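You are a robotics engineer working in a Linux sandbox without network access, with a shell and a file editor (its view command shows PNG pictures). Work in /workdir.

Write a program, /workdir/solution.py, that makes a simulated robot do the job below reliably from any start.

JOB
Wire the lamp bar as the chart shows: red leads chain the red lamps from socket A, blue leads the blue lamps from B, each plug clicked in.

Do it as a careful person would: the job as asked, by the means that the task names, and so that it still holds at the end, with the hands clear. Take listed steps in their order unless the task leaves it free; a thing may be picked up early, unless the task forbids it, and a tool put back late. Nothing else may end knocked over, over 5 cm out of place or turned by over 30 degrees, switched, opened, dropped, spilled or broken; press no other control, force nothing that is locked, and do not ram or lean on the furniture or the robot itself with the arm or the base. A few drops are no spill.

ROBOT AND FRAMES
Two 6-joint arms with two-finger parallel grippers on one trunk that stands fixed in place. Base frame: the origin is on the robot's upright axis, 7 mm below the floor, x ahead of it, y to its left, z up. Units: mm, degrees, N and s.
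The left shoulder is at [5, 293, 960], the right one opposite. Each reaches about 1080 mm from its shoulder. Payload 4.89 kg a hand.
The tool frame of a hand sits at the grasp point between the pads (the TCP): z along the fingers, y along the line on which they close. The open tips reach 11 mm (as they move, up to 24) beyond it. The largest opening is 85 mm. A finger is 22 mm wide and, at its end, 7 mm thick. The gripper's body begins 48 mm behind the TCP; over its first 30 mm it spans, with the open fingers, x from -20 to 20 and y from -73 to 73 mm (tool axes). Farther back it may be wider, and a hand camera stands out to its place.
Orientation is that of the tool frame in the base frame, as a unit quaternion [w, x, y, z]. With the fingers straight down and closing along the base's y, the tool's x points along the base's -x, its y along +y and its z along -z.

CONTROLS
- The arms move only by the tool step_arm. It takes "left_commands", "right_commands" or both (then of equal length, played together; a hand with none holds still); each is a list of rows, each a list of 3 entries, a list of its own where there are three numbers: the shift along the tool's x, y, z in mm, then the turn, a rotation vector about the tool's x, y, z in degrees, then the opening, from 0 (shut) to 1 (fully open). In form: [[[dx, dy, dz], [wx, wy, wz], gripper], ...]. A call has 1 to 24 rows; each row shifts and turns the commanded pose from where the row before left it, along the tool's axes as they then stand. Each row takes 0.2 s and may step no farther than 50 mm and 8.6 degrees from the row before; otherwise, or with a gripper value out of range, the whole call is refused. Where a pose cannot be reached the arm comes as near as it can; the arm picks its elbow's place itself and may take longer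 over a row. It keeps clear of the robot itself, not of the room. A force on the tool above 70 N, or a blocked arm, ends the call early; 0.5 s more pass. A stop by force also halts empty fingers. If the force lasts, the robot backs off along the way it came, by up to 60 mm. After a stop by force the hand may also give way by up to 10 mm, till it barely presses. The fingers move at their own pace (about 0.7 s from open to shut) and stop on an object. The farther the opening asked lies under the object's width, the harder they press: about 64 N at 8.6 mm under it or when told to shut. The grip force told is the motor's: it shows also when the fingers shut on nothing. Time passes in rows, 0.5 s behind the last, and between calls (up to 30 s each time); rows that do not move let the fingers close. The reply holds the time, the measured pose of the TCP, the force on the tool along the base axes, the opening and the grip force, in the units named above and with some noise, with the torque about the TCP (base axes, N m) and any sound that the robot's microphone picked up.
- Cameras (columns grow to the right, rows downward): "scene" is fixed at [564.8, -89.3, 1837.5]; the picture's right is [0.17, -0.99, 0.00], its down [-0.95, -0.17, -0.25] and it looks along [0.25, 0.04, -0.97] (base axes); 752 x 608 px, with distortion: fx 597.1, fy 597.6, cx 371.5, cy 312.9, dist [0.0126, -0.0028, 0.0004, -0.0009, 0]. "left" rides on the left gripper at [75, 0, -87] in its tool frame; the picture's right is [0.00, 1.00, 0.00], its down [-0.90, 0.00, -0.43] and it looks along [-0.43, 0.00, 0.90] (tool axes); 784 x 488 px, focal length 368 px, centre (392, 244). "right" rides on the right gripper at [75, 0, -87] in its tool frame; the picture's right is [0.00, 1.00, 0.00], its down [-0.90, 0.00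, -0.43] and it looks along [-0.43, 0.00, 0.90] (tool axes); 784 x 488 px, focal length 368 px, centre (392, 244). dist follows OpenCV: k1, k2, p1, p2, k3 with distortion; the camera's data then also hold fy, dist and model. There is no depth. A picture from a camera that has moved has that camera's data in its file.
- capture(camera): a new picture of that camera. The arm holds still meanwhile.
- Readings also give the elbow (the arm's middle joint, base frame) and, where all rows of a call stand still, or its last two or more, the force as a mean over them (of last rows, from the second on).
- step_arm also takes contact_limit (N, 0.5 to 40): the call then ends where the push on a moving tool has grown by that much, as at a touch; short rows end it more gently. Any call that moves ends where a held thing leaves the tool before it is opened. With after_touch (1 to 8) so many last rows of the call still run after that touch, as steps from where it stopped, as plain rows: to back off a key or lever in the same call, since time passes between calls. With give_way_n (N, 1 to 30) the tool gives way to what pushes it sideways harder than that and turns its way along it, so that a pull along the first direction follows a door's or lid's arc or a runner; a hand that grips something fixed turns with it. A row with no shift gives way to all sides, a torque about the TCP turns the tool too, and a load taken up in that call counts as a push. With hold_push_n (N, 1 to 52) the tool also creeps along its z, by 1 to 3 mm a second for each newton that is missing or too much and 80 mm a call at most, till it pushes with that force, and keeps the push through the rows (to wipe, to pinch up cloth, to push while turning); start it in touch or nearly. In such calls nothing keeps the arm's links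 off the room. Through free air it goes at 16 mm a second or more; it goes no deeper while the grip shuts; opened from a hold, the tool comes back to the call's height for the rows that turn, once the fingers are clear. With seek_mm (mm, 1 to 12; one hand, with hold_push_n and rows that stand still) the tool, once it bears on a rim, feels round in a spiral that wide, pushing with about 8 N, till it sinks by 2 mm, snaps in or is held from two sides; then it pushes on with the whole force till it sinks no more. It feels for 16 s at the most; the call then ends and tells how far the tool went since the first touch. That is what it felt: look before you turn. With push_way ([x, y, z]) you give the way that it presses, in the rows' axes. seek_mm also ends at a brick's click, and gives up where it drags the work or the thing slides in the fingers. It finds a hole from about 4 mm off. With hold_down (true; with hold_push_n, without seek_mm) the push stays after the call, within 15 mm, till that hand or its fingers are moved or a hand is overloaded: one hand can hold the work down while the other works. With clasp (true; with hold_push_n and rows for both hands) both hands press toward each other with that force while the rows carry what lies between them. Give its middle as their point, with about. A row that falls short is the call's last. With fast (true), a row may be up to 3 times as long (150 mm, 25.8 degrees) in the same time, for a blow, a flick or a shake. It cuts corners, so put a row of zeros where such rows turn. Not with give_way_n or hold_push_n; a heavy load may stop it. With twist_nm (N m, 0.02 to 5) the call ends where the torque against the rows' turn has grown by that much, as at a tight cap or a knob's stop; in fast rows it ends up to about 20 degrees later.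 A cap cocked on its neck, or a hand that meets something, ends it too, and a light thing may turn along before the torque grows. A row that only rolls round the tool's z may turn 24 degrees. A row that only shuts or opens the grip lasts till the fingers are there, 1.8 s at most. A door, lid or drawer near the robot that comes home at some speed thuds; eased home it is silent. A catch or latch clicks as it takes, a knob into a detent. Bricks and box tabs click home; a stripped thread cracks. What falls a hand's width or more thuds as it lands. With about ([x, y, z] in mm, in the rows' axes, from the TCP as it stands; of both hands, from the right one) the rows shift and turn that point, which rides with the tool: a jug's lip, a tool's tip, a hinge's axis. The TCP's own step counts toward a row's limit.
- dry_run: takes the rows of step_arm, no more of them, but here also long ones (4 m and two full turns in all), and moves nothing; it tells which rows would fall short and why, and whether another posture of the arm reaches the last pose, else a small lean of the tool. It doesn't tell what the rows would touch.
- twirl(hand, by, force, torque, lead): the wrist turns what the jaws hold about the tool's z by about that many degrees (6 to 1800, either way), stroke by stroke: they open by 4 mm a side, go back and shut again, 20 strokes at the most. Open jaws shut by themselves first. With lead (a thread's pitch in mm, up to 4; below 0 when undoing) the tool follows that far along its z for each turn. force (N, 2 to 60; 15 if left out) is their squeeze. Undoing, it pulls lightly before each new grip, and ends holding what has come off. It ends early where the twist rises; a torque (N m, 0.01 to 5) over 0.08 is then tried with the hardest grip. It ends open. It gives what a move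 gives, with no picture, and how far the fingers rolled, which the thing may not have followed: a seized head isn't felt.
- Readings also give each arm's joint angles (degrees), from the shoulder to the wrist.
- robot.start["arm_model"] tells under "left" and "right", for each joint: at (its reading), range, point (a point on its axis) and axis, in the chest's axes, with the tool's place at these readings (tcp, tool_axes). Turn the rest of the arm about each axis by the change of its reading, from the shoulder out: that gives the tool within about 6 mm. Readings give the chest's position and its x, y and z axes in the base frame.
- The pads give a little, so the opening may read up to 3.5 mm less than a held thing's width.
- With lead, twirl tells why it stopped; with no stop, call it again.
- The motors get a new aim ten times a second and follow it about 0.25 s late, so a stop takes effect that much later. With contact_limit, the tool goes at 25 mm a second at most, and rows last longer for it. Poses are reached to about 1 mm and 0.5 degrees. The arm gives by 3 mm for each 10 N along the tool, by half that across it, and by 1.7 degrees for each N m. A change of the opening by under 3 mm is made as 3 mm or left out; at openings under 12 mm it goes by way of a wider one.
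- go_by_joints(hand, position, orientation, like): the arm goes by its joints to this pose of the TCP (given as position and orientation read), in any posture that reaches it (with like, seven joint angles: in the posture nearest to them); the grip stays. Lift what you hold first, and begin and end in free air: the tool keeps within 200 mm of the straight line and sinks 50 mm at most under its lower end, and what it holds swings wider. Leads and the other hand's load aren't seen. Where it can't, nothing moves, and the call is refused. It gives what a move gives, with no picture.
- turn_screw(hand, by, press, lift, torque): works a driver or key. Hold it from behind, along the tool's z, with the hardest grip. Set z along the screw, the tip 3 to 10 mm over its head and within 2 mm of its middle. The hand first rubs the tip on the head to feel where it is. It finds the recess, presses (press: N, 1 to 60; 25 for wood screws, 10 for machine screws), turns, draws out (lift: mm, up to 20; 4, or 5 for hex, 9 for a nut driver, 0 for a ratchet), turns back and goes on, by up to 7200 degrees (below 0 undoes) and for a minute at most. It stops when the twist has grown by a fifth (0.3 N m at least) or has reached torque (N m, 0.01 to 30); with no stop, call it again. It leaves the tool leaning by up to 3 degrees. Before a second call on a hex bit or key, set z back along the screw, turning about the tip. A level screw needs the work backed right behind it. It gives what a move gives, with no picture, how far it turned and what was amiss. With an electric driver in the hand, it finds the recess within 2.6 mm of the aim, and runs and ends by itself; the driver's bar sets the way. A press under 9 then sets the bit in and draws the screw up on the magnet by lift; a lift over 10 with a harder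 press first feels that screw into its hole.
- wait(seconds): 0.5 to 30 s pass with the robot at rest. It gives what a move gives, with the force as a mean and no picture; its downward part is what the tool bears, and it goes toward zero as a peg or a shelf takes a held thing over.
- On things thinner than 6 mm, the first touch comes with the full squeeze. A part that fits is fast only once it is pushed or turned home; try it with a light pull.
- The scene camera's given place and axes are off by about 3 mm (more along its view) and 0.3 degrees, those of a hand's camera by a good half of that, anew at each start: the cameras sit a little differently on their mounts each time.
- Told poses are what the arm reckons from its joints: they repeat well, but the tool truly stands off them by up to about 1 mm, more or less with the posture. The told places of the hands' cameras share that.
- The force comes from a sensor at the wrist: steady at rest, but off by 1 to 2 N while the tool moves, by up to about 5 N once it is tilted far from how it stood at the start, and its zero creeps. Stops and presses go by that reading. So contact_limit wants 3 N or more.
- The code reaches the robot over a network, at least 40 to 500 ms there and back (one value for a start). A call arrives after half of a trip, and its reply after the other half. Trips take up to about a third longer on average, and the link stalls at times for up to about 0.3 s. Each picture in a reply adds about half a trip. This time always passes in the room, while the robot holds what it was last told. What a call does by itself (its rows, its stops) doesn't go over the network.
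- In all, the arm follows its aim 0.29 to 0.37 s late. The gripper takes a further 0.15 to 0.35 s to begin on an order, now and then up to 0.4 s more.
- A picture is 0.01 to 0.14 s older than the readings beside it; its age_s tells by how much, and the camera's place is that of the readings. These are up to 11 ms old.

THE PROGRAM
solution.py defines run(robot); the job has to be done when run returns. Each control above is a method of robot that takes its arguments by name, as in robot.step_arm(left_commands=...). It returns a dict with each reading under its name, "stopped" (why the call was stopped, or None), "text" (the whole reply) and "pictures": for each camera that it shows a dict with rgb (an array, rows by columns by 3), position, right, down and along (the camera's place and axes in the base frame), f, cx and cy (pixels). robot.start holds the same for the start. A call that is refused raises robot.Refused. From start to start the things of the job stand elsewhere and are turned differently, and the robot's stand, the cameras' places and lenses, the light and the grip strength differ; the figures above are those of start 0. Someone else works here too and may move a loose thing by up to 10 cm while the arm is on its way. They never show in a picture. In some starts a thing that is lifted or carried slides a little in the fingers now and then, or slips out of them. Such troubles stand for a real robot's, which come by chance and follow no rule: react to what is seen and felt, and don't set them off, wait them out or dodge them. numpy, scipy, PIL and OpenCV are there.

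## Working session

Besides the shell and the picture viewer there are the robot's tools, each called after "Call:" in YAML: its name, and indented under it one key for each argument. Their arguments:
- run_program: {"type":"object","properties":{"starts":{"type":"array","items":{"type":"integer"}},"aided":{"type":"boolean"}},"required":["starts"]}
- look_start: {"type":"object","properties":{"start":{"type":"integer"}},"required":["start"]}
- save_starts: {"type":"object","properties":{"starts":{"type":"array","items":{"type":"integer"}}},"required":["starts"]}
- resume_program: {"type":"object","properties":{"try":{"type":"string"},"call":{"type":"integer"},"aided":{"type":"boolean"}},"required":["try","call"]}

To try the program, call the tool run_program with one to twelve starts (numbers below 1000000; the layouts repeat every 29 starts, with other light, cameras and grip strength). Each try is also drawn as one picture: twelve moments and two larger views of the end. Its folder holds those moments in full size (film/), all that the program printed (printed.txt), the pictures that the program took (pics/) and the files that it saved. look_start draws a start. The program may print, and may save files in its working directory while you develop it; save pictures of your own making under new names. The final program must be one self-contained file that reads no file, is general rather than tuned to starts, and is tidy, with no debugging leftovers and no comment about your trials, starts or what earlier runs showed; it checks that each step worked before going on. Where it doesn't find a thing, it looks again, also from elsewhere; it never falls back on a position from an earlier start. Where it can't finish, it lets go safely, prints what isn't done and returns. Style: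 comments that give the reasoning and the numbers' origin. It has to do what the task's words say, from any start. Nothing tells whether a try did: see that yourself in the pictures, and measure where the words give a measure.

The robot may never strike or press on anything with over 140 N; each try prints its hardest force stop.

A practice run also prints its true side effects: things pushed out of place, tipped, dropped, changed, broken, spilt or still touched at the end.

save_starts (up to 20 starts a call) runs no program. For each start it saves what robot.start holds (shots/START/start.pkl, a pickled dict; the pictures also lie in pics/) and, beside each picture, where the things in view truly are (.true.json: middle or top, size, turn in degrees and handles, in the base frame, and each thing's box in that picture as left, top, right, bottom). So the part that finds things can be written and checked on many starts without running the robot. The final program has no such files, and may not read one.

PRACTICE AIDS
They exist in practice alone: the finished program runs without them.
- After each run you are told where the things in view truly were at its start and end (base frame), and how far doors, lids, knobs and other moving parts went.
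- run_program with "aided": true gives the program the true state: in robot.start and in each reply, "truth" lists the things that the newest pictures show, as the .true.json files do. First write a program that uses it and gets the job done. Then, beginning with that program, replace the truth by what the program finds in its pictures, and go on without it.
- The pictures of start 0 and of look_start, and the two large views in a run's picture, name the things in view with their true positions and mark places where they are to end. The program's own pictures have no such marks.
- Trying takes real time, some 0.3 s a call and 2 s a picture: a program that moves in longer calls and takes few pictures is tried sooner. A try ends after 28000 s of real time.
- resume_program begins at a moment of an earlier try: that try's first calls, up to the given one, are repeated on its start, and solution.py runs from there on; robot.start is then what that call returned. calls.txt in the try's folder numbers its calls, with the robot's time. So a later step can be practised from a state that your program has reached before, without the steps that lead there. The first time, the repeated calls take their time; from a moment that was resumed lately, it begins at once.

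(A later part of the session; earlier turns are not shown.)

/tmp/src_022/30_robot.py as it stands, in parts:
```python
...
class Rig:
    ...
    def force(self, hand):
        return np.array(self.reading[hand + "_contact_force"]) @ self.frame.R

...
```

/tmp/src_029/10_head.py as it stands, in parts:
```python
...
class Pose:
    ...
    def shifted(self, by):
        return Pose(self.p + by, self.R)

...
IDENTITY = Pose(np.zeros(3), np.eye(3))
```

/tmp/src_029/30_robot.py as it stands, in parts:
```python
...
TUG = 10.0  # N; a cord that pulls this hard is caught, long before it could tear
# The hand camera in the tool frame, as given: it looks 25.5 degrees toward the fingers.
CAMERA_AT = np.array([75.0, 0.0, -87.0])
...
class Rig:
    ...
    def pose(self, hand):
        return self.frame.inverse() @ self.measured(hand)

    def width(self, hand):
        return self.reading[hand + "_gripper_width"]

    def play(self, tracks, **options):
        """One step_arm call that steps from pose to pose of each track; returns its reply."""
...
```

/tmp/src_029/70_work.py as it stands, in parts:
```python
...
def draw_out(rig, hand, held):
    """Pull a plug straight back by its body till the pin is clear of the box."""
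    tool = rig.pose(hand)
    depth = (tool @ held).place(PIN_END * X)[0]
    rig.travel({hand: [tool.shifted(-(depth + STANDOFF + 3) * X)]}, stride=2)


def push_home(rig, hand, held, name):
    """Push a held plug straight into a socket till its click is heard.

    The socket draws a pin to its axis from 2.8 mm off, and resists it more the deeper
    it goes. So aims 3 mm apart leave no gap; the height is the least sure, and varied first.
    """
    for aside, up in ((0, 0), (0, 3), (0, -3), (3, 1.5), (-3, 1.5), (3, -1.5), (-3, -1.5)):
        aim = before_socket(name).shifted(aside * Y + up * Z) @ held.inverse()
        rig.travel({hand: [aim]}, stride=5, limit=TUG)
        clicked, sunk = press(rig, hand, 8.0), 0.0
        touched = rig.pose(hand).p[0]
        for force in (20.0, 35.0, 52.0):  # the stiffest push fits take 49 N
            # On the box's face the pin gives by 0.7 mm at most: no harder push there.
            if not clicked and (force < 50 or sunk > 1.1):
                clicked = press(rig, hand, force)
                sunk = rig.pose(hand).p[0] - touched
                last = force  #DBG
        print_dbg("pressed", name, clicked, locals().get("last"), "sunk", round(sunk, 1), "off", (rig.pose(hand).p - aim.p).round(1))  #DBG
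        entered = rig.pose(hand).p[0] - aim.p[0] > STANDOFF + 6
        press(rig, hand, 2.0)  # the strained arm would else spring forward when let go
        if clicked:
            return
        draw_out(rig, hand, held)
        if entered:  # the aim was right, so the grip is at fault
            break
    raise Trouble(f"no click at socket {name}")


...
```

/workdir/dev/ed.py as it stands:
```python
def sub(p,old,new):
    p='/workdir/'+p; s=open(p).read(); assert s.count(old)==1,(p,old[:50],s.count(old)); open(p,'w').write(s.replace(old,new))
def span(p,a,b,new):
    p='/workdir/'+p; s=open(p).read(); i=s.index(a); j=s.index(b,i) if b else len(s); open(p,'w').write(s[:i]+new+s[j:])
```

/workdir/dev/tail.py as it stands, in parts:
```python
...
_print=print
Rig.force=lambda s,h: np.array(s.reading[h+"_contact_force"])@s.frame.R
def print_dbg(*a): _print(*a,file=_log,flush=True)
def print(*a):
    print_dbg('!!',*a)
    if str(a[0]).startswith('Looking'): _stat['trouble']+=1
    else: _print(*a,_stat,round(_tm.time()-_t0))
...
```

```bash
cd /workdir && cp /tmp/final_a.py solution.py; grep -B6 -A7 "pressed.*False" runs/013_start23/log.txt runs/024_start677/log.txt -h | cut -c1-130; echo; grep -h -A0 "pressed.*False" runs/010*/log.txt runs/014*/log.txt; sed -n 44,52p src/10_head.py; python3 - <<'EOF'
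import glob,re,numpy as np
# depth gained between the 8 N press and the later ones, in pushes that clicked
S=[]
for d in sorted(glob.glob('runs/023*/log.txt')+glob.glob('runs/015*/log.txt')):
    L=open(d).read().split('\n')
    for i,l in enumerate(L):
        if l.startswith('pressed') and 'True 35' in l:
            x=[float(re.search(r'\[([-\d.]+),',q).group(1)) for q in L[i-4:i]]
            S.append(np.array(x[1:])-x[0])
S=np.array(S); print(len(S)); print(np.percentile(S,[0,5,25,50,75,95,100],axis=0).round(1))
EOF
```

```text
  look 43
inhand [ 1.4 -0.2  1.1] [ 0.1  2.  -0.1] 0.16
    call 106 190.3 left [-35.7, 0.2, 55.4] F [0.2, -0.4, 1.4] w 14.0   
    call 107 192.4 left [-32.1, 0.5, 55.3] F [-9.4, 0.3, 2.9] w 14.0   
    call 108 194.4 left [-31.6, 0.3, 55.8] F [-19.6, 2.2, 6.9] w 14.0   
    call 109 196.5 left [-31.1, 0.2, 56.5] F [-35.3, 2.9, 9.9] w 14.0   
pressed A False 35.0 sunk 1.0 off [4.3 0.2 1.9]
    call 110 198.5 left [-31.4, 0.5, 56.0] F [-3.4, -0.2, 2.4] w 14.0   
    call 111 200.2 left [-37.3, 0.1, 55.1] F [-0.1, -0.7, 0.5] w 14.0   
    call 112 201.2 left [-35.9, -0.0, 57.4] F [-0.2, -0.4, 0.2] w 14.0   
    call 113 203.2 left [-30.8, 0.4, 56.7] F [-5.2, -0.0, 0.5] w 14.0   
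    call 114 205.2 left [-27.4, 0.1, 57.4] F [-18.5, 0.4, 4.0] w 14.0   
    call 115 207.2 left [-23.0, 0.1, 57.6] F [-35.5, 2.8, 7.0] w 14.0 snap  
pressed A True 35.0 sunk 7.8 off [12.5  0.1 -0. ]
--
  look 91
inhand [ 0.2 -0.3 -1.4] [ 0.1 -1.3 -0. ] 0.07
    call 236 390.6 right [-33.4, -294.4, 56.1] F [0.6, 1.1, 0.3] w 14.0   
    call 237 392.5 right [-29.5, -294.8, 55.6] F [-8.0, -0.6, 3.0] w 14.0   
    call 238 394.4 right [-29.1, -294.6, 56.2] F [-20.0, -2.6, 6.0] w 14.0   
    call 239 396.3 right [-28.8, -294.6, 56.6] F [-33.0, -2.8, 9.3] w 14.0   
pressed 3 IN False 35.0 sunk 0.7 off [5.2 0.4 0.9]
    call 240 398.2 right [-29.4, -294.7, 55.8] F [-3.0, 0.5, 3.0] w 14.0   
    call 241 399.7 right [-36.1, -295.1, 55.2] F [0.4, 1.2, 0.4] w 14.0   
    call 242 400.6 right [-34.0, -294.9, 58.7] F [1.0, 0.7, 0.4] w 14.0   
    call 243 402.4 right [-28.6, -294.6, 57.4] F [-4.9, -0.4, -1.1] w 14.0   
    call 244 404.3 right [-26.0, -294.5, 57.7] F [-19.6, -2.8, 3.1] w 14.0   
    call 245 406.2 right [-24.8, -294.6, 58.0] F [-34.6, -3.6, 6.0] w 14.0   
    call 246 408.1 right [-19.4, -294.6, 59.5] F [-49.2, -5.9, 9.8] w 14.0 snap  

pressed 3 IN False 52.0 sunk 6.9 off [12.1 -0.3  0.7]
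--
pressed 1 IN False 52.0 sunk 5.8 off [11.7 -0.3  0.6]
--
pressed 5 IN False 52.0 sunk 0.3 off [ 5.   0.5 -2.4]
--
pressed B False 52.0 sunk 4.1 off [13.3  0.1  0.5]
--
pressed 1 OUT False 52.0 sunk 3.8 off [13.   0.1  0.1]
--
pressed B False 52.0 sunk 0.7 off [ 6.6 -0.   1. ]
--
pressed 2 OUT False 52.0 sunk 4.8 off [12.6  0.2  0.7]
--
pressed 3 IN False 52.0 sunk 6.2 off [12.3 -0.3  0.5]
--
pressed 4 OUT False 52.0 sunk 0.3 off [ 5.2 -1.3 -1.7]
--
pressed 5 IN False 52.0 sunk 12.8 off [19.7  0.7 -0.9]
--
pressed 5 IN False 52.0 sunk 9.8 off [14.7  0.6 -0. ]
--
pressed 1 OUT False 52.0 sunk 7.9 off [14.5  0.   0.5]
--
pressed A False 52.0 sunk 7.6 off [15.6 -0.4  0.7]
LAY_LOW, LAY_HIGH = np.array([-175.0, -680.0]), np.array([-45.0, 10.0])

# A lead's make, from the same pictures. Along a plug's axis, from the middle of its
# square body: the pin ends at +24.5, the black boot at -25, where the cord begins.
BODY_HALF = np.array([15.0, 7.0, 7.0])
EDGE_RADIUS = 3.0
PIN_END = 24.5
PIN_RADIUS = 2.8
BOOT_END = -25.0
100
[[ 4.2  6.  12. ]
 [ 5.1  7.1 13. ]
 [ 5.9  8.5 13.7]
 [ 6.3  9.4 14.1]
 [ 6.7 10.1 14.7]
 [ 7.3 11.8 15.8]
 [ 8.9 15.1 16.9]]
```

```bash
cd /workdir && cat > solution.py <<'EOF'
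import numpy as np
from scipy.spatial.transform import Rotation
def run(robot):
    Xb=np.array([0.9991,-0.0425,0]); Yb=np.array([0.0425,0.9991,0]); B=np.array([Xb,Yb,[0,0,1]])
    st={}
    def show(tag,r,pr=True):
        w,x,y,z=r['right_orientation']; st['R']=Rotation.from_quat([x,y,z,w]).as_matrix(); st['p']=np.array(r['right_position'])
        if pr: print(tag,(B@st['p']).round(1),'F',(B@np.array(r['right_contact_force'])).round(1),r['right_torque'],r.get('heard') or '',r.get('stopped') or '')
    show('start',robot.start); p0=st['p'].copy(); R0=st['R'].copy()
    def go(p):
        for k in range(2):
            d=st['R'].T@(p-st['p']); w=np.degrees(Rotation.from_matrix(st['R'].T@R0).as_rotvec())
            show('go',robot.step_arm(right_commands=[[(d/4).tolist(),(w/4).tolist(),0]]*4+[[[0,0,0],[0,0,0],0]]),False)
    def press(f,pr=True):
        r=robot.step_arm(right_commands=[[[0,0,0],[0,0,0],0]]*6,hold_push_n=f,push_way=(st['R'].T@Xb).tolist()); show(f,r,pr); return r.get('heard')
    for a,u in ((0,9),(0,4),(0,2),(0,-2),(0,-4),(2,1),(-2,1)):
        go(p0+a*Yb+[0,0,u]); print('AIM',a,u,(B@st['p']).round(1))
        for f in (8,20,30):
            if press(f): return
        press(2,False); go(p0-2*Xb+a*Yb+[0,0,u])
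EOF
```

```text
(no output)
```

Call:
resume_program:
  try: "029_start290018"
  call: 262

```text
start 290018: the program ran to its end; ended at 477 s after 21 calls; force stops 0; side effects: red lead a is still touched; picture: runs/032_start290018/film.png
truly, at the start (base frame, mm): red plug lead middle [703.0, 211.0, 738.0]; red barrel plug middle [787.0, 244.0, 741.0], turned -69.0 degrees; red barrel plug middle [788.0, 166.0, 741.0], turned -104.0 degrees; red plug lead middle [694.0, 18.0, 737.0]; red barrel plug middle [791.0, 33.0, 741.0], turned -120.0 degrees; red barrel plug middle [758.0, -24.0, 741.0], turned -120.0 degrees; red plug lead middle [690.0, -254.0, 738.0]; red barrel plug middle [775.0, -198.0, 741.0], turned -59.0 degrees; red barrel plug middle [766.0, -263.0, 741.0], turned -56.0 degrees; blue plug lead middle [608.0, 90.0, 737.0]; blue barrel plug middle [695.0, 109.0, 741.0], turned -111.0 degrees; blue barrel plug middle [686.0, 20.0, 741.0], turned -114.0 degrees; blue plug lead middle [698.0, -167.0, 737.0]; blue barrel plug middle [685.0, -77.0, 741.0], turned -12.0 degrees; blue barrel plug middle [777.0, -106.0, 741.0], turned -58.0 degrees; blue plug lead middle [716.0, -403.0, 737.0]
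truly, at the end (base frame, mm): red plug lead middle [753.0, 209.0, 756.0]; red barrel plug middle [838.0, 254.0, 770.0], turned -92.0 degrees; red barrel plug middle [834.0, 149.0, 770.0], turned -92.0 degrees; red plug lead middle [753.0, 24.0, 757.0]; red barrel plug middle [832.0, 107.0, 770.0], turned -92.0 degrees; red barrel plug middle [826.0, -40.0, 770.0], turned -93.0 degrees; red plug lead middle [724.0, -127.0, 747.0]; red barrel plug middle [823.0, -83.0, 771.0], turned -92.0 degrees; red barrel plug middle [770.0, -235.0, 741.0], turned -130.0 degrees; blue plug lead middle [754.0, 135.0, 761.0]; blue barrel plug middle [836.0, 212.0, 770.0], turned -91.0 degrees; blue barrel plug middle [830.0, 54.0, 771.0], turned -93.0 degrees; blue plug lead middle [746.0, -60.0, 756.0]; blue barrel plug middle [828.0, 12.0, 770.0], turned -92.0 degrees; blue barrel plug middle [822.0, -135.0, 770.0], turned -93.0 degrees; blue plug lead middle [716.0, -403.0, 737.0]
start [807.7 -47.4 789.5] F [-0.4 -0.2  0.1] [0.05, -0.07, 0.03]  
AIM 0 9 [807.8 -47.1 798.1]
8 [812.5 -47.4 798.3] F [-6.5 -1.2  1. ] [0.14, 0.13, 0.01]  
20 [812.7 -47.3 798.6] F [-22.5  -3.8   4. ] [0.07, 0.33, -0.07]  
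30 [812.9 -47.2 798.8] F [-33.6  -5.2   5.8] [0.03, 0.51, -0.13]  
AIM 0 4 [807.4 -47.5 793.6]
8 [812.5 -47.1 794.1] F [-8.9 -2.3  1.8] [-0.04, 0.18, -0.04]  
20 [812.7 -47.1 794.3] F [-19.3  -2.5   4.4] [-0.02, 0.28, -0.06]  
30 [812.9 -47.  794.5] F [-31.2  -5.8   7.6] [-0.07, 0.48, -0.16]  
AIM 0 2 [807.9 -47.4 792. ]
8 [813.8 -47.2 790.9] F [-9.1 -0.7  0.6] [0.0, 0.09, -0.02]  
20 [816.4 -47.2 789.9] F [-17.2  -3.2   0.9] [0.05, 0.36, -0.06]  
30 [820.9 -47.4 790. ] F [-22.1  -3.3   0.4] [-0.02, 0.37, -0.08] snap
```

```bash
cd /workdir && cat > solution.py <<'EOF'
import numpy as np
from scipy.spatial.transform import Rotation
def run(robot):
    Xb=np.array([0.9991,-0.0425,0]); Yb=np.array([0.0425,0.9991,0]); B=np.array([Xb,Yb,[0,0,1]])
    st={}
    def show(tag,r,pr=True):
        w,x,y,z=r['right_orientation']; st['R']=Rotation.from_quat([x,y,z,w]).as_matrix(); st['p']=np.array(r['right_position']); st['F']=np.array(r['right_contact_force'])
        if pr: print(tag,(B@st['p']).round(1),'F',(B@st['F']).round(1),r['right_torque'],r.get('heard') or '',r.get('stopped') or '')
    show('start',robot.start); F0=st['F'].copy()
    for f in (8,20,27,35,52,2):
        side=st['F']-F0; side-=Xb*(side@Xb)
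        d=(st['R'].T@side)*[0.15,0.15,0.3]*(f>2)
        r=robot.step_arm(right_commands=[[(d/2).tolist(),[0,0,0],0]]*2+[[[0,0,0],[0,0,0],0]]*4,hold_push_n=f,push_way=(st['R'].T@Xb).tolist()); show((f,d.round(1).tolist()),r)
EOF
```

```text
(no output)
```

Call:
resume_program:
  try: "029_start290018"
  call: 262

```text
start 290018: the program ran to its end; ended at 452 s after 6 calls; force stops 0; side effects: red lead a is still touched; picture: runs/033_start290018/film.png
truly, at the start (base frame, mm): red plug lead middle [703.0, 211.0, 738.0]; red barrel plug middle [787.0, 244.0, 741.0], turned -69.0 degrees; red barrel plug middle [788.0, 166.0, 741.0], turned -104.0 degrees; red plug lead middle [694.0, 18.0, 737.0]; red barrel plug middle [791.0, 33.0, 741.0], turned -120.0 degrees; red barrel plug middle [758.0, -24.0, 741.0], turned -120.0 degrees; red plug lead middle [690.0, -254.0, 738.0]; red barrel plug middle [775.0, -198.0, 741.0], turned -59.0 degrees; red barrel plug middle [766.0, -263.0, 741.0], turned -56.0 degrees; blue plug lead middle [608.0, 90.0, 737.0]; blue barrel plug middle [695.0, 109.0, 741.0], turned -111.0 degrees; blue barrel plug middle [686.0, 20.0, 741.0], turned -114.0 degrees; blue plug lead middle [698.0, -167.0, 737.0]; blue barrel plug middle [685.0, -77.0, 741.0], turned -12.0 degrees; blue barrel plug middle [777.0, -106.0, 741.0], turned -58.0 degrees; blue plug lead middle [716.0, -403.0, 737.0]
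truly, at the end (base frame, mm): red plug lead middle [753.0, 209.0, 756.0]; red barrel plug middle [838.0, 254.0, 770.0], turned -92.0 degrees; red barrel plug middle [834.0, 149.0, 770.0], turned -92.0 degrees; red plug lead middle [753.0, 24.0, 757.0]; red barrel plug middle [832.0, 107.0, 770.0], turned -92.0 degrees; red barrel plug middle [826.0, -40.0, 770.0], turned -93.0 degrees; red plug lead middle [725.0, -128.0, 747.0]; red barrel plug middle [824.0, -83.0, 770.0], turned -92.0 degrees; blue plug lead middle [754.0, 135.0, 761.0]; blue barrel plug middle [836.0, 212.0, 770.0], turned -91.0 degrees; blue barrel plug middle [830.0, 54.0, 771.0], turned -93.0 degrees; blue plug lead middle [746.0, -59.0, 755.0]; blue barrel plug middle [828.0, 12.0, 770.0], turned -92.0 degrees; blue barrel plug middle [822.0, -135.0, 770.0], turned -93.0 degrees; blue plug lead middle [716.0, -403.0, 737.0]; blue barrel plug middle [815.0, -413.0, 741.0], turned -75.0 degrees
start [807.7 -47.4 789.5] F [-0.4 -0.2  0.1] [0.05, -0.07, 0.03]  
(8, [0.0, 0.0, 0.0]) [813.6 -47.  788.4] F [-7.   0.1  1.5] [0.02, 0.08, 0.01]  
(20, [-0.0, 0.0, -0.4]) [814.5 -46.7 788.9] F [-22.2  -2.6   3.5] [0.0, 0.34, -0.03]  
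(27, [-0.1, -0.4, -1.0]) [816.7 -47.1 789.8] F [-26.2  -3.4   4.6] [-0.02, 0.33, -0.1]  
(35, [-0.1, -0.5, -1.3]) [822.5 -47.5 789.8] F [-28.   -2.7   0.8] [0.03, 0.34, -0.1] snap 
(52, [-0.0, -0.4, -0.2]) [822.6 -47.4 790. ] F [-53.   -6.5   4.8] [-0.08, 0.31, -0.17]  
(2, [-0.0, -0.0, -0.0]) [822.1 -47.7 789.4] F [-0.9  1.9 -2.7] [0.14, 0.16, 0.09]
```

```bash
cd /workdir && cp /tmp/final_a.py solution.py; python3 - <<'EOF'
import glob,re,numpy as np,json
S=[]
for d in sorted(glob.glob('runs/023*/log.txt')+glob.glob('runs/015*/log.txt')+glob.glob('runs/024*/log.txt')):
    L=open(d).read().split('\n')
    for i,l in enumerate(L):
        if l.startswith('inhand'):
            j=i
            while j<len(L) and not L[j].startswith(('pressed','!!')): j+=1
            if j>=len(L) or 'True' not in L[j]: continue
            g=lambda q:[np.array(json.loads(x)) for x in re.findall(r'\[[-\d., ]+\]',q)[:2]]
            a,fa=g(L[i+1]); b,fb=g(L[i+2]); e,fe=g(L[j+1]); c,fc=g(L[j-1])
            off=np.array([float(v) for v in re.search(r'off \[(.*)\]',L[j]).group(1).split()])
            aim=c-off
            S.append([*(a-aim)[1:],*(b-aim)[1:],*(e-aim)[1:],*(fe-fa)[1:],*(fc-fa)])
S=np.array(S); print(len(S)); np.set_printoptions(suppress=True,linewidth=150)
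print('reached-aim y z | 8N y z | relaxed y z | relaxed F y z | click F')
print(np.percentile(S,[0,5,25,50,75,95,100],axis=0).round(1))
EOF
grep -n "def press" -A8 src/70_work.py; grep -n "rig.force\|\.force(" src/* dev/*.py | head; cat dev/ed.py
```

```text
289
reached-aim y z | 8N y z | relaxed y z | relaxed F y z | click F
[[ -1.   -0.8  -0.9  -1.3  -0.9  -0.9  -3.4  -3.3 -52.1 -11.1  -1.4]
 [ -0.6  -0.5  -0.5  -0.7  -0.5  -0.6  -2.   -2.  -35.8  -5.6   1.4]
 [ -0.2  -0.2  -0.2  -0.3  -0.1  -0.3  -0.5  -0.5 -31.8  -2.4   2.7]
 [  0.    0.1   0.1  -0.1   0.1  -0.1   0.1   0.1 -20.7   0.2   3.7]
 [  0.3   0.3   0.2   0.1   0.2   0.    1.    0.6 -17.3   2.6   5.5]
 [  0.6   0.7   0.6   0.4   0.6   0.7   2.2   2.  -11.7   5.2   6.7]
 [  1.1   1.    0.9   1.2   0.9   1.7   3.6   5.4  -8.1   7.9  11.5]]
96:def press(rig, hand, force):
97-    """Push along the socket's axis; returns whether the click was heard."""
98-    way = (rig.pose(hand).R.T @ X).tolist()
99-    reply = rig.play({hand: [IDENTITY] * 7}, hold_push_n=force, push_way=way)
100-    return any(sound in str(reply.get("heard")) for sound in ("snap", "click"))
101-
102-
103-def draw_out(rig, hand, held):
104-    """Pull a plug straight back by its body till the pin is clear of the box."""
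dev/t_sock.py:11:            out.append((F,(rig.pose(h).p-home.p).round(1).tolist(),rig.force(h).round().tolist()[1:],c))
dev/tail.py:34:        print_dbg('    call',_n[0],r['clock'],h,t.p.round(1).tolist(),'F',rig.force(h).round(1).tolist(),'w',rig.width(h),r.get('heard') or '',str(r['stopped'] or '')[:110],[v for q,v in r.items() if 'first touch' in q] or '')
def sub(p,old,new):
    p='/workdir/'+p; s=open(p).read(); assert s.count(old)==1,(p,old[:50],s.count(old)); open(p,'w').write(s.replace(old,new))
def span(p,a,b,new):
    p='/workdir/'+p; s=open(p).read(); i=s.index(a); j=s.index(b,i) if b else len(s); open(p,'w').write(s[:i]+new+s[j:])
```

```bash
cd /workdir && python3 - <<'EOF'
import sys; sys.path.insert(0,'dev')
from ed import *
sub('src/30_robot.py','''    def width(self, hand):
''','''    def force(self, hand):
        return self.frame.R.T @ self.reading[hand + "_contact_force"]

    def width(self, hand):
''')
sub('src/30_robot.py','''# The hand camera in the tool frame''','''GIVE = np.array([0.15, 0.15, 0.3])  # mm for each N along the tool's axes, as given
# The hand camera in the tool frame''')
span('src/70_work.py','def press(','def draw_out(','''def press(rig, hand, force, side_load=(0, 0, 0)):
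    """Push along the socket's axis, yielding to a side load; returns whether it clicked."""
    to_tool = rig.pose(hand).R.T
    relief = GIVE * (to_tool @ side_load)
    track = [IDENTITY.shifted(relief * min(row / 2, 1)) for row in range(7)]
    reply = rig.play({hand: track}, hold_push_n=force, push_way=(to_tool @ X).tolist())
    return any(sound in str(reply.get("heard")) for sound in ("snap", "click"))


''')
sub('src/70_work.py','''the height is the least sure, and varied first.
    """''','''the height is the least sure, and varied first.
    The arm bends as it pushes, which loads the pin sideways by a fifth of the push and can
    wedge it. So the push grows in steps, and each takes away the side load built up so far.
    """''')
sub('src/70_work.py','''        clicked, sunk = press(rig, hand, 8.0), 0.0
''','''        unloaded = rig.force(hand)
        clicked, sunk = press(rig, hand, 8.0), 0.0
''')
sub('src/70_work.py','''        for force in (20.0, 35.0, 52.0):  # the stiffest push fits take 49 N
            # On the box's face the pin gives by 0.7 mm at most: no harder push there.
            if not clicked and (force < 50 or sunk > 1.1):
                clicked = press(rig, hand, force)
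''','''        for force in (20.0, 30.0, 40.0, 52.0):  # the stiffest push fits take 49 N
            # On the box's face the pin gives by 1 mm at most: the hardest push is spared there.
            if not clicked and (force < 50 or sunk > 1.1):
                clicked = press(rig, hand, force, (rig.force(hand) - unloaded) * [0, 1, 1])
''')
sub('dev/tail.py','''Rig.force=lambda s,h: np.array(s.reading[h+"_contact_force"])@s.frame.R
''','')
EOF
grep -n "def shifted" -A3 src/10_head.py; sh build.sh; python3 -c "import ast;ast.parse(open('solution.py').read())"; python3 -c "
print([ (n*29+l) for n,l in zip(range(401,2000,97),(20,23,24,26,27,2,5,21,28,9,13,25))])"
```

```text
141:    def shifted(self, by):
142-        return Pose(self.p + by, self.R)
143-
144-    def steps_to(self, goal, mm, degrees):
[11649, 14465, 17279, 20094, 22908, 25696, 28512, 31341, 34161, 36955, 39772, 42597]
```

Call:
run_program:
  starts: [11649,14465,17279,20094,22908,25696,28512,31341,34161,36955,39772,42597]

```text
start 11649: the program ran to its end; ended at 594 s after 354 calls; force stops 0; side effects: none; picture: runs/034_start11649/film.png
truly, at the start (base frame, mm): red plug lead middle [746.0, 201.0, 738.0]; red barrel plug middle [826.0, 265.0, 742.0], turned -76.0 degrees; red barrel plug middle [833.0, 141.0, 742.0], turned -104.0 degrees; red plug lead middle [724.0, 1.0, 738.0]; red barrel plug middle [817.0, 7.0, 742.0], turned -108.0 degrees; red barrel plug middle [797.0, -57.0, 742.0], turned -107.0 degrees; red plug lead middle [636.0, -136.0, 736.0]; red barrel plug middle [738.0, -123.0, 742.0], turned -99.0 degrees; red barrel plug middle [693.0, -214.0, 742.0], turned -120.0 degrees; blue plug lead middle [661.0, 33.0, 739.0]; blue barrel plug middle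 [717.0, 111.0, 742.0], turned -70.0 degrees; blue barrel plug middle [766.0, 8.0, 742.0], turned -86.0 degrees; blue plug lead middle [757.0, -148.0, 738.0]; blue barrel plug middle [848.0, -140.0, 742.0], turned -103.0 degrees; blue barrel plug middle [833.0, -204.0, 742.0], turned -103.0 degrees; blue plug lead middle [706.0, -326.0, 738.0]
truly, at the end (base frame, mm): red plug lead middle [815.0, 179.0, 757.0]; red barrel plug middle [902.0, 226.0, 771.0], turned -94.0 degrees; red barrel plug middle [895.0, 121.0, 771.0], turned -94.0 degrees; red plug lead middle [809.0, 11.0, 753.0]; red barrel plug middle [891.0, 79.0, 771.0], turned -94.0 degrees; red barrel plug middle [881.0, -68.0, 771.0], turned -94.0 degrees; red plug lead middle [794.0, -175.0, 758.0]; red barrel plug middle [878.0, -110.0, 771.0], turned -94.0 degrees; red barrel plug middle [867.0, -257.0, 771.0], turned -96.0 degrees; blue plug lead middle [815.0, 111.0, 761.0]; blue barrel plug middle [899.0, 184.0, 771.0], turned -94.0 degrees; blue barrel plug middle [888.0, 26.0, 771.0], turned -94.0 degrees; blue plug lead middle [800.0, -85.0, 759.0]; blue barrel plug middle [885.0, -16.0, 771.0], turned -94.0 degrees; blue barrel plug middle [874.0, -163.0, 771.0], turned -95.0 degrees; blue plug lead middle [786.0, -275.0, 759.0]
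All six leads are wired and clicked in. {'seat': 12, 'slide': 0, 'trouble': 0, 'extra': 0} 840

start 14465: the program ran to its end; ended at 742 s after 393 calls; force stops 0; side effects: none; picture: runs/034_start14465/film.png
truly, at the start (base frame, mm): red plug lead middle [706.0, 364.0, 740.0]; red barrel plug middle [775.0, 315.0, 747.0], turned -154.0 degrees; red barrel plug middle [723.0, 266.0, 747.0], turned -167.0 degrees; red plug lead middle [669.0, 18.0, 744.0]; red barrel plug middle [710.0, 99.0, 747.0], turned -54.0 degrees; red barrel plug middle [775.0, 20.0, 747.0], turned -74.0 degrees; red plug lead middle [684.0, -190.0, 743.0]; red barrel plug middle [776.0, -183.0, 747.0], turned -103.0 degrees; red barrel plug middle [762.0, -209.0, 747.0], turned -78.0 degrees; blue plug lead middle [701.0, 83.0, 743.0]; blue barrel plug middle [781.0, 131.0, 747.0], turned -80.0 degrees; blue barrel plug middle [792.0, 65.0, 747.0], turned -80.0 degrees; blue plug lead middle [688.0, -59.0, 743.0]; blue barrel plug middle [780.0, -35.0, 747.0], turned -85.0 degrees; blue barrel plug middle [770.0, -89.0, 747.0], turned -88.0 degrees; blue plug lead middle [698.0, -294.0, 743.0]
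truly, at the end (base frame, mm): red plug lead middle [715.0, 239.0, 760.0]; red barrel plug middle [792.0, 302.0, 776.0], turned -84.0 degrees; red barrel plug middle [803.0, 198.0, 776.0], turned -84.0 degrees; red plug lead middle [738.0, 74.0, 763.0]; red barrel plug middle [809.0, 156.0, 776.0], turned -83.0 degrees; red barrel plug middle [825.0, 9.0, 776.0], turned -84.0 degrees; red plug lead middle [759.0, -115.0, 765.0]; red barrel plug middle [830.0, -33.0, 776.0], turned -84.0 degrees; red barrel plug middle [846.0, -180.0, 776.0], turned -84.0 degrees; blue plug lead middle [728.0, 173.0, 763.0]; blue barrel plug middle [797.0, 260.0, 776.0], turned -83.0 degrees; blue barrel plug middle [814.0, 103.0, 776.0], turned -83.0 degrees; blue plug lead middle [748.0, -20.0, 764.0]; blue barrel plug middle [819.0, 62.0, 776.0], turned -83.0 degrees; blue barrel plug middle [835.0, -85.0, 776.0], turned -84.0 degrees; blue plug lead middle [769.0, -210.0, 767.0]
All six leads are wired and clicked in. {'seat': 12, 'slide': 2, 'trouble': 0, 'extra': 0} 942

start 17279: the program ran to its end; ended at 734 s after 394 calls; force stops 0; side effects: none; picture: runs/034_start17279/film.png
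truly, at the start (base frame, mm): red plug lead middle [773.0, 300.0, 745.0]; red barrel plug middle [865.0, 267.0, 749.0], turned -139.0 degrees; red barrel plug middle [805.0, 215.0, 749.0], turned -127.0 degrees; red plug lead middle [783.0, 68.0, 745.0]; red barrel plug middle [855.0, 112.0, 749.0], turned -80.0 degrees; red barrel plug middle [873.0, 84.0, 749.0], turned -61.0 degrees; red plug lead middle [705.0, -131.0, 745.0]; red barrel plug middle [808.0, -147.0, 749.0], turned -127.0 degrees; red barrel plug middle [738.0, -214.0, 749.0], turned -116.0 degrees; blue plug lead middle [726.0, 142.0, 745.0]; blue barrel plug middle [807.0, 188.0, 749.0], turned -75.0 degrees; blue barrel plug middle [808.0, 152.0, 749.0], turned -62.0 degrees; blue plug lead middle [734.0, -8.0, 745.0]; blue barrel plug middle [831.0, -34.0, 749.0], turned -124.0 degrees; blue barrel plug middle [776.0, -75.0, 749.0], turned -102.0 degrees; blue plug lead middle [712.0, -310.0, 745.0]
truly, at the end (base frame, mm): red plug lead middle [808.0, 237.0, 763.0]; red barrel plug middle [894.0, 286.0, 778.0], turned -93.0 degrees; red barrel plug middle [888.0, 181.0, 778.0], turned -93.0 degrees; red plug lead middle [803.0, 70.0, 766.0]; red barrel plug middle [886.0, 139.0, 778.0], turned -93.0 degrees; red barrel plug middle [877.0, -9.0, 778.0], turned -93.0 degrees; red plug lead middle [792.0, -121.0, 766.0]; red barrel plug middle [875.0, -51.0, 778.0], turned -93.0 degrees; red barrel plug middle [867.0, -198.0, 778.0], turned -93.0 degrees; blue plug lead middle [810.0, 171.0, 766.0]; blue barrel plug middle [892.0, 244.0, 778.0], turned -93.0 degrees; blue barrel plug middle [883.0, 86.0, 778.0], turned -93.0 degrees; blue plug lead middle [797.0, -23.0, 766.0]; blue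 barrel plug middle [880.0, 44.0, 778.0], turned -93.0 degrees; blue barrel plug middle [872.0, -104.0, 778.0], turned -93.0 degrees; blue plug lead middle [785.0, -218.0, 768.0]
All six leads are wired and clicked in. {'seat': 12, 'slide': 2, 'trouble': 0, 'extra': 0} 935

start 20094: the program ran to its end; ended at 836 s after 389 calls; force stops 0; side effects: none; picture: runs/034_start20094/film.png
truly, at the start (base frame, mm): red plug lead middle [637.0, 180.0, 745.0]; red barrel plug middle [718.0, 214.0, 750.0], turned -90.0 degrees; red barrel plug middle [720.0, 187.0, 750.0], turned -60.0 degrees; red plug lead middle [721.0, -15.0, 751.0]; red barrel plug middle [819.0, -9.0, 751.0], turned -89.0 degrees; red barrel plug middle [762.0, 21.0, 750.0], turned -27.0 degrees; red plug lead middle [754.0, -187.0, 748.0]; red barrel plug middle [849.0, -202.0, 750.0], turned -118.0 degrees; red barrel plug middle [807.0, -262.0, 750.0], turned -123.0 degrees; blue plug lead middle [765.0, 128.0, 746.0]; blue barrel plug middle [847.0, 167.0, 750.0], turned -108.0 degrees; blue barrel plug middle [851.0, 106.0, 750.0], turned -78.0 degrees; blue plug lead middle [756.0, -107.0, 746.0]; blue barrel plug middle [853.0, -70.0, 750.0], turned -84.0 degrees; blue barrel plug middle [830.0, -155.0, 750.0], turned -89.0 degrees; blue plug lead middle [687.0, -379.0, 746.0]
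truly, at the end (base frame, mm): red plug lead middle [794.0, 176.0, 768.0]; red barrel plug middle [877.0, 231.0, 779.0], turned -88.0 degrees; red barrel plug middle [880.0, 126.0, 779.0], turned -89.0 degrees; red plug lead middle [804.0, 7.0, 768.0]; red barrel plug middle [880.0, 84.0, 779.0], turned -88.0 degrees; red barrel plug middle [884.0, -64.0, 779.0], turned -88.0 degrees; red plug lead middle [807.0, -182.0, 769.0]; red barrel plug middle [884.0, -106.0, 779.0], turned -87.0 degrees; red barrel plug middle [888.0, -254.0, 779.0], turned -89.0 degrees; blue plug lead middle [803.0, 102.0, 766.0]; blue barrel plug middle [878.0, 189.0, 779.0], turned -89.0 degrees; blue barrel plug middle [882.0, 31.0, 779.0], turned -89.0 degrees; blue plug lead middle [804.0, -87.0, 769.0]; blue barrel plug middle [883.0, -11.0, 779.0], turned -88.0 degrees; blue barrel plug middle [886.0, -159.0, 779.0], turned -89.0 degrees; blue plug lead middle [809.0, -278.0, 770.0]
All six leads are wired and clicked in. {'seat': 12, 'slide': 1, 'trouble': 0, 'extra': 2} 976

start 22908: the program ran to its end; ended at 706 s after 382 calls; force stops 0; side effects: none; picture: runs/034_start22908/film.png
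truly, at the start (base frame, mm): red plug lead middle [637.0, 219.0, 741.0]; red barrel plug middle [721.0, 259.0, 745.0], turned -89.0 degrees; red barrel plug middle [726.0, 182.0, 745.0], turned -89.0 degrees; red plug lead middle [706.0, 40.0, 741.0]; red barrel plug middle [784.0, 90.0, 745.0], turned -78.0 degrees; red barrel plug middle [797.0, 25.0, 745.0], turned -78.0 degrees; red plug lead middle [697.0, -219.0, 741.0]; red barrel plug middle [757.0, -166.0, 745.0], turned -76.0 degrees; red barrel plug middle [787.0, -192.0, 745.0], turned -49.0 degrees; blue plug lead middle [582.0, 99.0, 737.0]; blue barrel plug middle [653.0, 128.0, 745.0], turned -83.0 degrees; blue barrel plug middle [680.0, 96.0, 745.0], turned -81.0 degrees; blue plug lead middle [735.0, -46.0, 741.0]; blue barrel plug middle [833.0, -16.0, 745.0], turned -108.0 degrees; blue barrel plug middle [798.0, -124.0, 745.0], turned -111.0 degrees; blue plug lead middle [704.0, -354.0, 742.0]
truly, at the end (base frame, mm): red plug lead middle [735.0, 256.0, 763.0]; red barrel plug middle [813.0, 317.0, 774.0], turned -84.0 degrees; red barrel plug middle [824.0, 212.0, 774.0], turned -84.0 degrees; red plug lead middle [757.0, 89.0, 759.0]; red barrel plug middle [828.0, 170.0, 774.0], turned -84.0 degrees; red barrel plug middle [843.0, 23.0, 773.0], turned -84.0 degrees; red plug lead middle [777.0, -99.0, 762.0]; red barrel plug middle [848.0, -19.0, 774.0], turned -83.0 degrees; red barrel plug middle [863.0, -166.0, 774.0], turned -84.0 degrees; blue plug lead middle [748.0, 189.0, 763.0]; blue barrel plug middle [817.0, 275.0, 774.0], turned -84.0 degrees; blue barrel plug middle [833.0, 118.0, 774.0], turned -84.0 degrees; blue plug lead middle [767.0, -8.0, 761.0]; blue barrel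 plug middle [838.0, 76.0, 774.0], turned -84.0 degrees; blue barrel plug middle [853.0, -71.0, 774.0], turned -84.0 degrees; blue plug lead middle [785.0, -194.0, 764.0]
All six leads are wired and clicked in. {'seat': 12, 'slide': 1, 'trouble': 0, 'extra': 0} 915

start 25696: the program ran to its end; ended at 846 s after 418 calls; force stops 0; side effects: none; picture: runs/034_start25696/film.png
truly, at the start (base frame, mm): red plug lead middle [646.0, 293.0, 750.0]; red barrel plug middle [739.0, 285.0, 754.0], turned -102.0 degrees; red barrel plug middle [719.0, 262.0, 754.0], turned -89.0 degrees; red plug lead middle [722.0, 115.0, 750.0]; red barrel plug middle [795.0, 178.0, 754.0], turned -95.0 degrees; red barrel plug middle [789.0, 112.0, 754.0], turned -95.0 degrees; red plug lead middle [710.0, -198.0, 751.0]; red barrel plug middle [776.0, -134.0, 754.0], turned -67.0 degrees; red barrel plug middle [802.0, -191.0, 754.0], turned -65.0 degrees; blue plug lead middle [641.0, 195.0, 750.0]; blue barrel plug middle [741.0, 213.0, 754.0], turned -83.0 degrees; blue barrel plug middle [709.0, 178.0, 754.0], turned -78.0 degrees; blue plug lead middle [697.0, 18.0, 750.0]; blue barrel plug middle [775.0, -32.0, 754.0], turned -145.0 degrees; blue barrel plug middle [722.0, -71.0, 754.0], turned -144.0 degrees; blue plug lead middle [675.0, -254.0, 750.0]
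truly, at the end (base frame, mm): red plug lead middle [759.0, 260.0, 771.0]; red barrel plug middle [843.0, 310.0, 783.0], turned -91.0 degrees; red barrel plug middle [842.0, 205.0, 783.0], turned -91.0 degrees; red plug lead middle [772.0, 74.0, 770.0]; red barrel plug middle [841.0, 163.0, 783.0], turned -90.0 degrees; red barrel plug middle [840.0, 15.0, 783.0], turned -91.0 degrees; red plug lead middle [759.0, -101.0, 774.0]; red barrel plug middle [839.0, -27.0, 783.0], turned -90.0 degrees; red barrel plug middle [838.0, -175.0, 783.0], turned -92.0 degrees; blue plug lead middle [764.0, 188.0, 771.0]; blue barrel plug middle [843.0, 268.0, 783.0], turned -90.0 degrees; blue barrel plug middle [841.0, 110.0, 783.0], turned -91.0 degrees; blue plug lead middle [760.0, -6.0, 770.0]; blue barrel plug middle [840.0, 68.0, 782.0], turned -90.0 degrees; blue barrel plug middle [839.0, -80.0, 783.0], turned -91.0 degrees; blue plug lead middle [769.0, -184.0, 763.0]
All six leads are wired and clicked in. {'seat': 12, 'slide': 2, 'trouble': 0, 'extra': 2} 1075

start 28512: the program ran to its end; ended at 796 s after 440 calls; force stops 0; side effects: none; picture: runs/034_start28512/film.png
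truly, at the start (base frame, mm): red plug lead middle [615.0, 171.0, 737.0]; red barrel plug middle [658.0, 243.0, 740.0], turned -53.0 degrees; red barrel plug middle [698.0, 217.0, 740.0], turned -52.0 degrees; red plug lead middle [697.0, -3.0, 737.0]; red barrel plug middle [777.0, 30.0, 740.0], turned -79.0 degrees; red barrel plug middle [784.0, 4.0, 740.0], turned -69.0 degrees; red plug lead middle [674.0, -237.0, 737.0]; red barrel plug middle [739.0, -227.0, 740.0], turned -133.0 degrees; red barrel plug middle [768.0, -266.0, 740.0], turned -82.0 degrees; blue plug lead middle [683.0, 112.0, 737.0]; blue barrel plug middle [765.0, 155.0, 740.0], turned -83.0 degrees; blue barrel plug middle [773.0, 89.0, 740.0], turned -83.0 degrees; blue plug lead middle [637.0, -114.0, 737.0]; blue barrel plug middle [729.0, -73.0, 740.0], turned -84.0 degrees; blue barrel plug middle [719.0, -145.0, 740.0], turned -83.0 degrees; blue plug lead middle [629.0, -358.0, 737.0]
truly, at the end (base frame, mm): red plug lead middle [737.0, 188.0, 754.0]; red barrel plug middle [821.0, 238.0, 769.0], turned -91.0 degrees; red barrel plug middle [819.0, 133.0, 769.0], turned -91.0 degrees; red plug lead middle [737.0, 19.0, 757.0]; red barrel plug middle [817.0, 91.0, 769.0], turned -90.0 degrees; red barrel plug middle [815.0, -57.0, 769.0], turned -92.0 degrees; red plug lead middle [733.0, -173.0, 757.0]; red barrel plug middle [813.0, -99.0, 769.0], turned -91.0 degrees; red barrel plug middle [811.0, -247.0, 769.0], turned -91.0 degrees; blue plug lead middle [741.0, 118.0, 757.0]; blue barrel plug middle [820.0, 196.0, 769.0], turned -90.0 degrees; blue barrel plug middle [817.0, 38.0, 769.0], turned -92.0 degrees; blue plug lead middle [735.0, -76.0, 757.0]; blue barrel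 plug middle [816.0, -4.0, 769.0], turned -91.0 degrees; blue barrel plug middle [813.0, -152.0, 769.0], turned -91.0 degrees; blue plug lead middle [731.0, -266.0, 758.0]
All six leads are wired and clicked in. {'seat': 12, 'slide': 3, 'trouble': 0, 'extra': 2} 1029

start 31341: the program ran to its end; ended at 994 s after 495 calls; force stops 0; side effects: none; picture: runs/034_start31341/film.png
truly, at the start (base frame, mm): red plug lead middle [671.0, 311.0, 750.0]; red barrel plug middle [774.0, 317.0, 754.0], turned -107.0 degrees; red barrel plug middle [728.0, 241.0, 754.0], turned -114.0 degrees; red plug lead middle [645.0, 12.0, 752.0]; red barrel plug middle [696.0, 80.0, 754.0], turned -63.0 degrees; red barrel plug middle [743.0, 31.0, 755.0], turned -63.0 degrees; red plug lead middle [637.0, -162.0, 753.0]; red barrel plug middle [696.0, -195.0, 754.0], turned -129.0 degrees; red barrel plug middle [730.0, -178.0, 755.0], turned -113.0 degrees; blue plug lead middle [692.0, 164.0, 751.0]; blue barrel plug middle [748.0, 192.0, 754.0], turned -109.0 degrees; blue barrel plug middle [788.0, 160.0, 755.0], turned -115.0 degrees; blue plug lead middle [680.0, -40.0, 751.0]; blue barrel plug middle [774.0, -7.0, 754.0], turned -75.0 degrees; blue barrel plug middle [731.0, -125.0, 754.0], turned -125.0 degrees; blue plug lead middle [805.0, -362.0, 750.0]
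truly, at the end (base frame, mm): red plug lead middle [750.0, 248.0, 770.0]; red barrel plug middle [833.0, 304.0, 783.0], turned -90.0 degrees; red barrel plug middle [834.0, 199.0, 783.0], turned -90.0 degrees; red plug lead middle [755.0, 82.0, 773.0]; red barrel plug middle [834.0, 156.0, 784.0], turned -89.0 degrees; red barrel plug middle [836.0, 9.0, 783.0], turned -90.0 degrees; red plug lead middle [771.0, -122.0, 780.0]; red barrel plug middle [838.0, -181.0, 783.0], turned -147.0 degrees; red barrel plug middle [836.0, -34.0, 783.0], turned -88.0 degrees; blue plug lead middle [758.0, 175.0, 776.0]; blue barrel plug middle [834.0, 262.0, 783.0], turned -89.0 degrees; blue barrel plug middle [834.0, 104.0, 783.0], turned -89.0 degrees; blue plug lead middle [758.0, -12.0, 772.0]; blue barrel plug middle [835.0, 61.0, 783.0], turned -88.0 degrees; blue barrel plug middle [837.0, -86.0, 783.0], turned -90.0 degrees; blue plug lead middle [758.0, -202.0, 770.0]
All six leads are wired and clicked in. {'seat': 15, 'slide': 3, 'trouble': 3, 'extra': 0} 1239

start 34161: the program ran to its end; ended at 816 s after 471 calls; force stops 0; side effects: none; picture: runs/034_start34161/film.png
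truly, at the start (base frame, mm): red plug lead middle [559.0, 292.0, 733.0]; red barrel plug middle [653.0, 303.0, 746.0], turned -74.0 degrees; red barrel plug middle [626.0, 247.0, 746.0], turned -102.0 degrees; red plug lead middle [710.0, 31.0, 742.0]; red barrel plug middle [746.0, 103.0, 746.0], turned -62.0 degrees; red barrel plug middle [797.0, 77.0, 746.0], turned -33.0 degrees; red plug lead middle [562.0, -180.0, 742.0]; red barrel plug middle [665.0, -149.0, 746.0], turned -84.0 degrees; red barrel plug middle [629.0, -197.0, 746.0], turned -82.0 degrees; blue plug lead middle [685.0, 213.0, 748.0]; blue barrel plug middle [778.0, 188.0, 748.0], turned -95.0 degrees; blue barrel plug middle [754.0, 206.0, 746.0], turned -83.0 degrees; blue plug lead middle [690.0, -56.0, 743.0]; blue barrel plug middle [773.0, -114.0, 746.0], turned -138.0 degrees; blue barrel plug middle [735.0, -105.0, 746.0], turned -104.0 degrees; blue plug lead middle [615.0, -290.0, 742.0]
truly, at the end (base frame, mm): red plug lead middle [754.0, 254.0, 760.0]; red barrel plug middle [839.0, 288.0, 775.0], turned -96.0 degrees; red barrel plug middle [829.0, 184.0, 775.0], turned -96.0 degrees; red plug lead middle [738.0, 80.0, 763.0]; red barrel plug middle [824.0, 142.0, 775.0], turned -96.0 degrees; red barrel plug middle [809.0, -5.0, 775.0], turned -96.0 degrees; red plug lead middle [718.0, -115.0, 763.0]; red barrel plug middle [804.0, -47.0, 775.0], turned -96.0 degrees; red barrel plug middle [788.0, -194.0, 775.0], turned -97.0 degrees; blue plug lead middle [750.0, 177.0, 763.0]; blue barrel plug middle [835.0, 246.0, 775.0], turned -96.0 degrees; blue barrel plug middle [819.0, 90.0, 775.0], turned -96.0 degrees; blue plug lead middle [728.0, -17.0, 761.0]; blue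 barrel plug middle [814.0, 48.0, 775.0], turned -96.0 degrees; blue barrel plug middle [798.0, -99.0, 775.0], turned -97.0 degrees; blue plug lead middle [706.0, -206.0, 764.0]
All six leads are wired and clicked in. {'seat': 12, 'slide': 3, 'trouble': 0, 'extra': 6} 1117

start 36955: the program ran to its end; ended at 789 s after 407 calls; force stops 0; side effects: none; picture: runs/034_start36955/film.png
truly, at the start (base frame, mm): red plug lead middle [722.0, 274.0, 737.0]; red barrel plug middle [776.0, 193.0, 745.0], turned -176.0 degrees; red barrel plug middle [695.0, 186.0, 745.0], turned -169.0 degrees; red plug lead middle [668.0, -69.0, 741.0]; red barrel plug middle [749.0, -38.0, 745.0], turned -95.0 degrees; red barrel plug middle [759.0, -105.0, 745.0], turned -92.0 degrees; red plug lead middle [680.0, -281.0, 741.0]; red barrel plug middle [765.0, -245.0, 745.0], turned -87.0 degrees; red barrel plug middle [768.0, -311.0, 745.0], turned -87.0 degrees; blue plug lead middle [742.0, 45.0, 741.0]; blue barrel plug middle [811.0, 94.0, 745.0], turned -67.0 degrees; blue barrel plug middle [837.0, 40.0, 745.0], turned -97.0 degrees; blue plug lead middle [676.0, -148.0, 741.0]; blue barrel plug middle [779.0, -156.0, 745.0], turned -103.0 degrees; blue barrel plug middle [729.0, -209.0, 745.0], turned -109.0 degrees; blue plug lead middle [625.0, -319.0, 743.0]
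truly, at the end (base frame, mm): red plug lead middle [787.0, 139.0, 762.0]; red barrel plug middle [875.0, 186.0, 774.0], turned -95.0 degrees; red barrel plug middle [866.0, 81.0, 774.0], turned -95.0 degrees; red plug lead middle [778.0, -28.0, 762.0]; red barrel plug middle [863.0, 39.0, 774.0], turned -94.0 degrees; red barrel plug middle [850.0, -108.0, 774.0], turned -95.0 degrees; red plug lead middle [761.0, -217.0, 764.0]; red barrel plug middle [847.0, -150.0, 774.0], turned -94.0 degrees; red barrel plug middle [834.0, -298.0, 774.0], turned -94.0 degrees; blue plug lead middle [788.0, 71.0, 760.0]; blue barrel plug middle [872.0, 144.0, 774.0], turned -95.0 degrees; blue barrel plug middle [858.0, -13.0, 774.0], turned -96.0 degrees; blue plug lead middle [769.0, -122.0, 763.0]; blue barrel plug middle [855.0, -56.0, 774.0], turned -94.0 degrees; blue barrel plug middle [842.0, -203.0, 774.0], turned -96.0 degrees; blue plug lead middle [752.0, -312.0, 765.0]
All six leads are wired and clicked in. {'seat': 12, 'slide': 0, 'trouble': 0, 'extra': 4} 1022

start 39772: the program ran to its end; ended at 858 s after 401 calls; force stops 0; side effects: none; picture: runs/034_start39772/film.png
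truly, at the start (base frame, mm): red plug lead middle [720.0, 272.0, 739.0]; red barrel plug middle [786.0, 339.0, 742.0], turned -72.0 degrees; red barrel plug middle [809.0, 281.0, 742.0], turned -58.0 degrees; red plug lead middle [647.0, 95.0, 739.0]; red barrel plug middle [756.0, 96.0, 742.0], turned -111.0 degrees; red barrel plug middle [673.0, -4.0, 743.0], turned -138.0 degrees; red plug lead middle [649.0, -186.0, 739.0]; red barrel plug middle [723.0, -130.0, 742.0], turned -74.0 degrees; red barrel plug middle [742.0, -194.0, 742.0], turned -74.0 degrees; blue plug lead middle [658.0, 210.0, 739.0]; blue barrel plug middle [740.0, 171.0, 742.0], turned -136.0 degrees; blue barrel plug middle [715.0, 153.0, 742.0], turned -106.0 degrees; blue plug lead middle [662.0, 6.0, 740.0]; blue barrel plug middle [762.0, 5.0, 742.0], turned -116.0 degrees; blue barrel plug middle [723.0, -44.0, 742.0], turned -92.0 degrees; blue plug lead middle [569.0, -176.0, 737.0]
truly, at the end (base frame, mm): red plug lead middle [742.0, 248.0, 761.0]; red barrel plug middle [828.0, 299.0, 771.0], turned -92.0 degrees; red barrel plug middle [824.0, 194.0, 771.0], turned -92.0 degrees; red plug lead middle [740.0, 81.0, 760.0]; red barrel plug middle [821.0, 152.0, 772.0], turned -92.0 degrees; red barrel plug middle [816.0, 4.0, 772.0], turned -93.0 degrees; red plug lead middle [732.0, -109.0, 760.0]; red barrel plug middle [815.0, -38.0, 771.0], turned -92.0 degrees; red barrel plug middle [808.0, -185.0, 771.0], turned -93.0 degrees; blue plug lead middle [745.0, 181.0, 762.0]; blue barrel plug middle [826.0, 257.0, 771.0], turned -92.0 degrees; blue barrel plug middle [820.0, 99.0, 772.0], turned -93.0 degrees; blue plug lead middle [736.0, -15.0, 757.0]; blue barrel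 plug middle [818.0, 57.0, 771.0], turned -92.0 degrees; blue barrel plug middle [812.0, -91.0, 771.0], turned -93.0 degrees; blue plug lead middle [728.0, -204.0, 762.0]
All six leads are wired and clicked in. {'seat': 12, 'slide': 2, 'trouble': 0, 'extra': 0} 1021

start 42597: the program ran to its end; ended at 653 s after 378 calls; force stops 0; side effects: none; picture: runs/034_start42597/film.png
truly, at the start (base frame, mm): red plug lead middle [709.0, 302.0, 740.0]; red barrel plug middle [811.0, 330.0, 744.0], turned -82.0 degrees; red barrel plug middle [766.0, 227.0, 744.0], turned -115.0 degrees; red plug lead middle [661.0, 88.0, 740.0]; red barrel plug middle [742.0, 110.0, 744.0], turned -96.0 degrees; red barrel plug middle [751.0, 72.0, 744.0], turned -80.0 degrees; red plug lead middle [720.0, -202.0, 740.0]; red barrel plug middle [747.0, -113.0, 744.0], turned -41.0 degrees; red barrel plug middle [809.0, -165.0, 744.0], turned -43.0 degrees; blue plug lead middle [657.0, 200.0, 740.0]; blue barrel plug middle [749.0, 216.0, 744.0], turned -105.0 degrees; blue barrel plug middle [731.0, 131.0, 744.0], turned -114.0 degrees; blue plug lead middle [684.0, -63.0, 740.0]; blue barrel plug middle [770.0, -39.0, 744.0], turned -90.0 degrees; blue barrel plug middle [772.0, -86.0, 744.0], turned -89.0 degrees; blue plug lead middle [696.0, -377.0, 740.0]
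truly, at the end (base frame, mm): red plug lead middle [742.0, 260.0, 759.0]; red barrel plug middle [824.0, 314.0, 773.0], turned -88.0 degrees; red barrel plug middle [828.0, 209.0, 773.0], turned -88.0 degrees; red plug lead middle [752.0, 91.0, 762.0]; red barrel plug middle [829.0, 167.0, 773.0], turned -87.0 degrees; red barrel plug middle [834.0, 19.0, 772.0], turned -89.0 degrees; red plug lead middle [760.0, -99.0, 761.0]; red barrel plug middle [836.0, -23.0, 773.0], turned -88.0 degrees; red barrel plug middle [842.0, -171.0, 772.0], turned -88.0 degrees; blue plug lead middle [749.0, 190.0, 762.0]; blue barrel plug middle [825.0, 272.0, 773.0], turned -87.0 degrees; blue barrel plug middle [830.0, 114.0, 773.0], turned -88.0 degrees; blue plug lead middle [756.0, -5.0, 762.0]; blue barrel plug middle [833.0, 72.0, 773.0], turned -87.0 degrees; blue barrel plug middle [838.0, -76.0, 773.0], turned -88.0 degrees; blue plug lead middle [763.0, -195.0, 762.0]
All six leads are wired and clicked in. {'seat': 12, 'slide': 1, 'trouble': 0, 'extra': 0} 881
```

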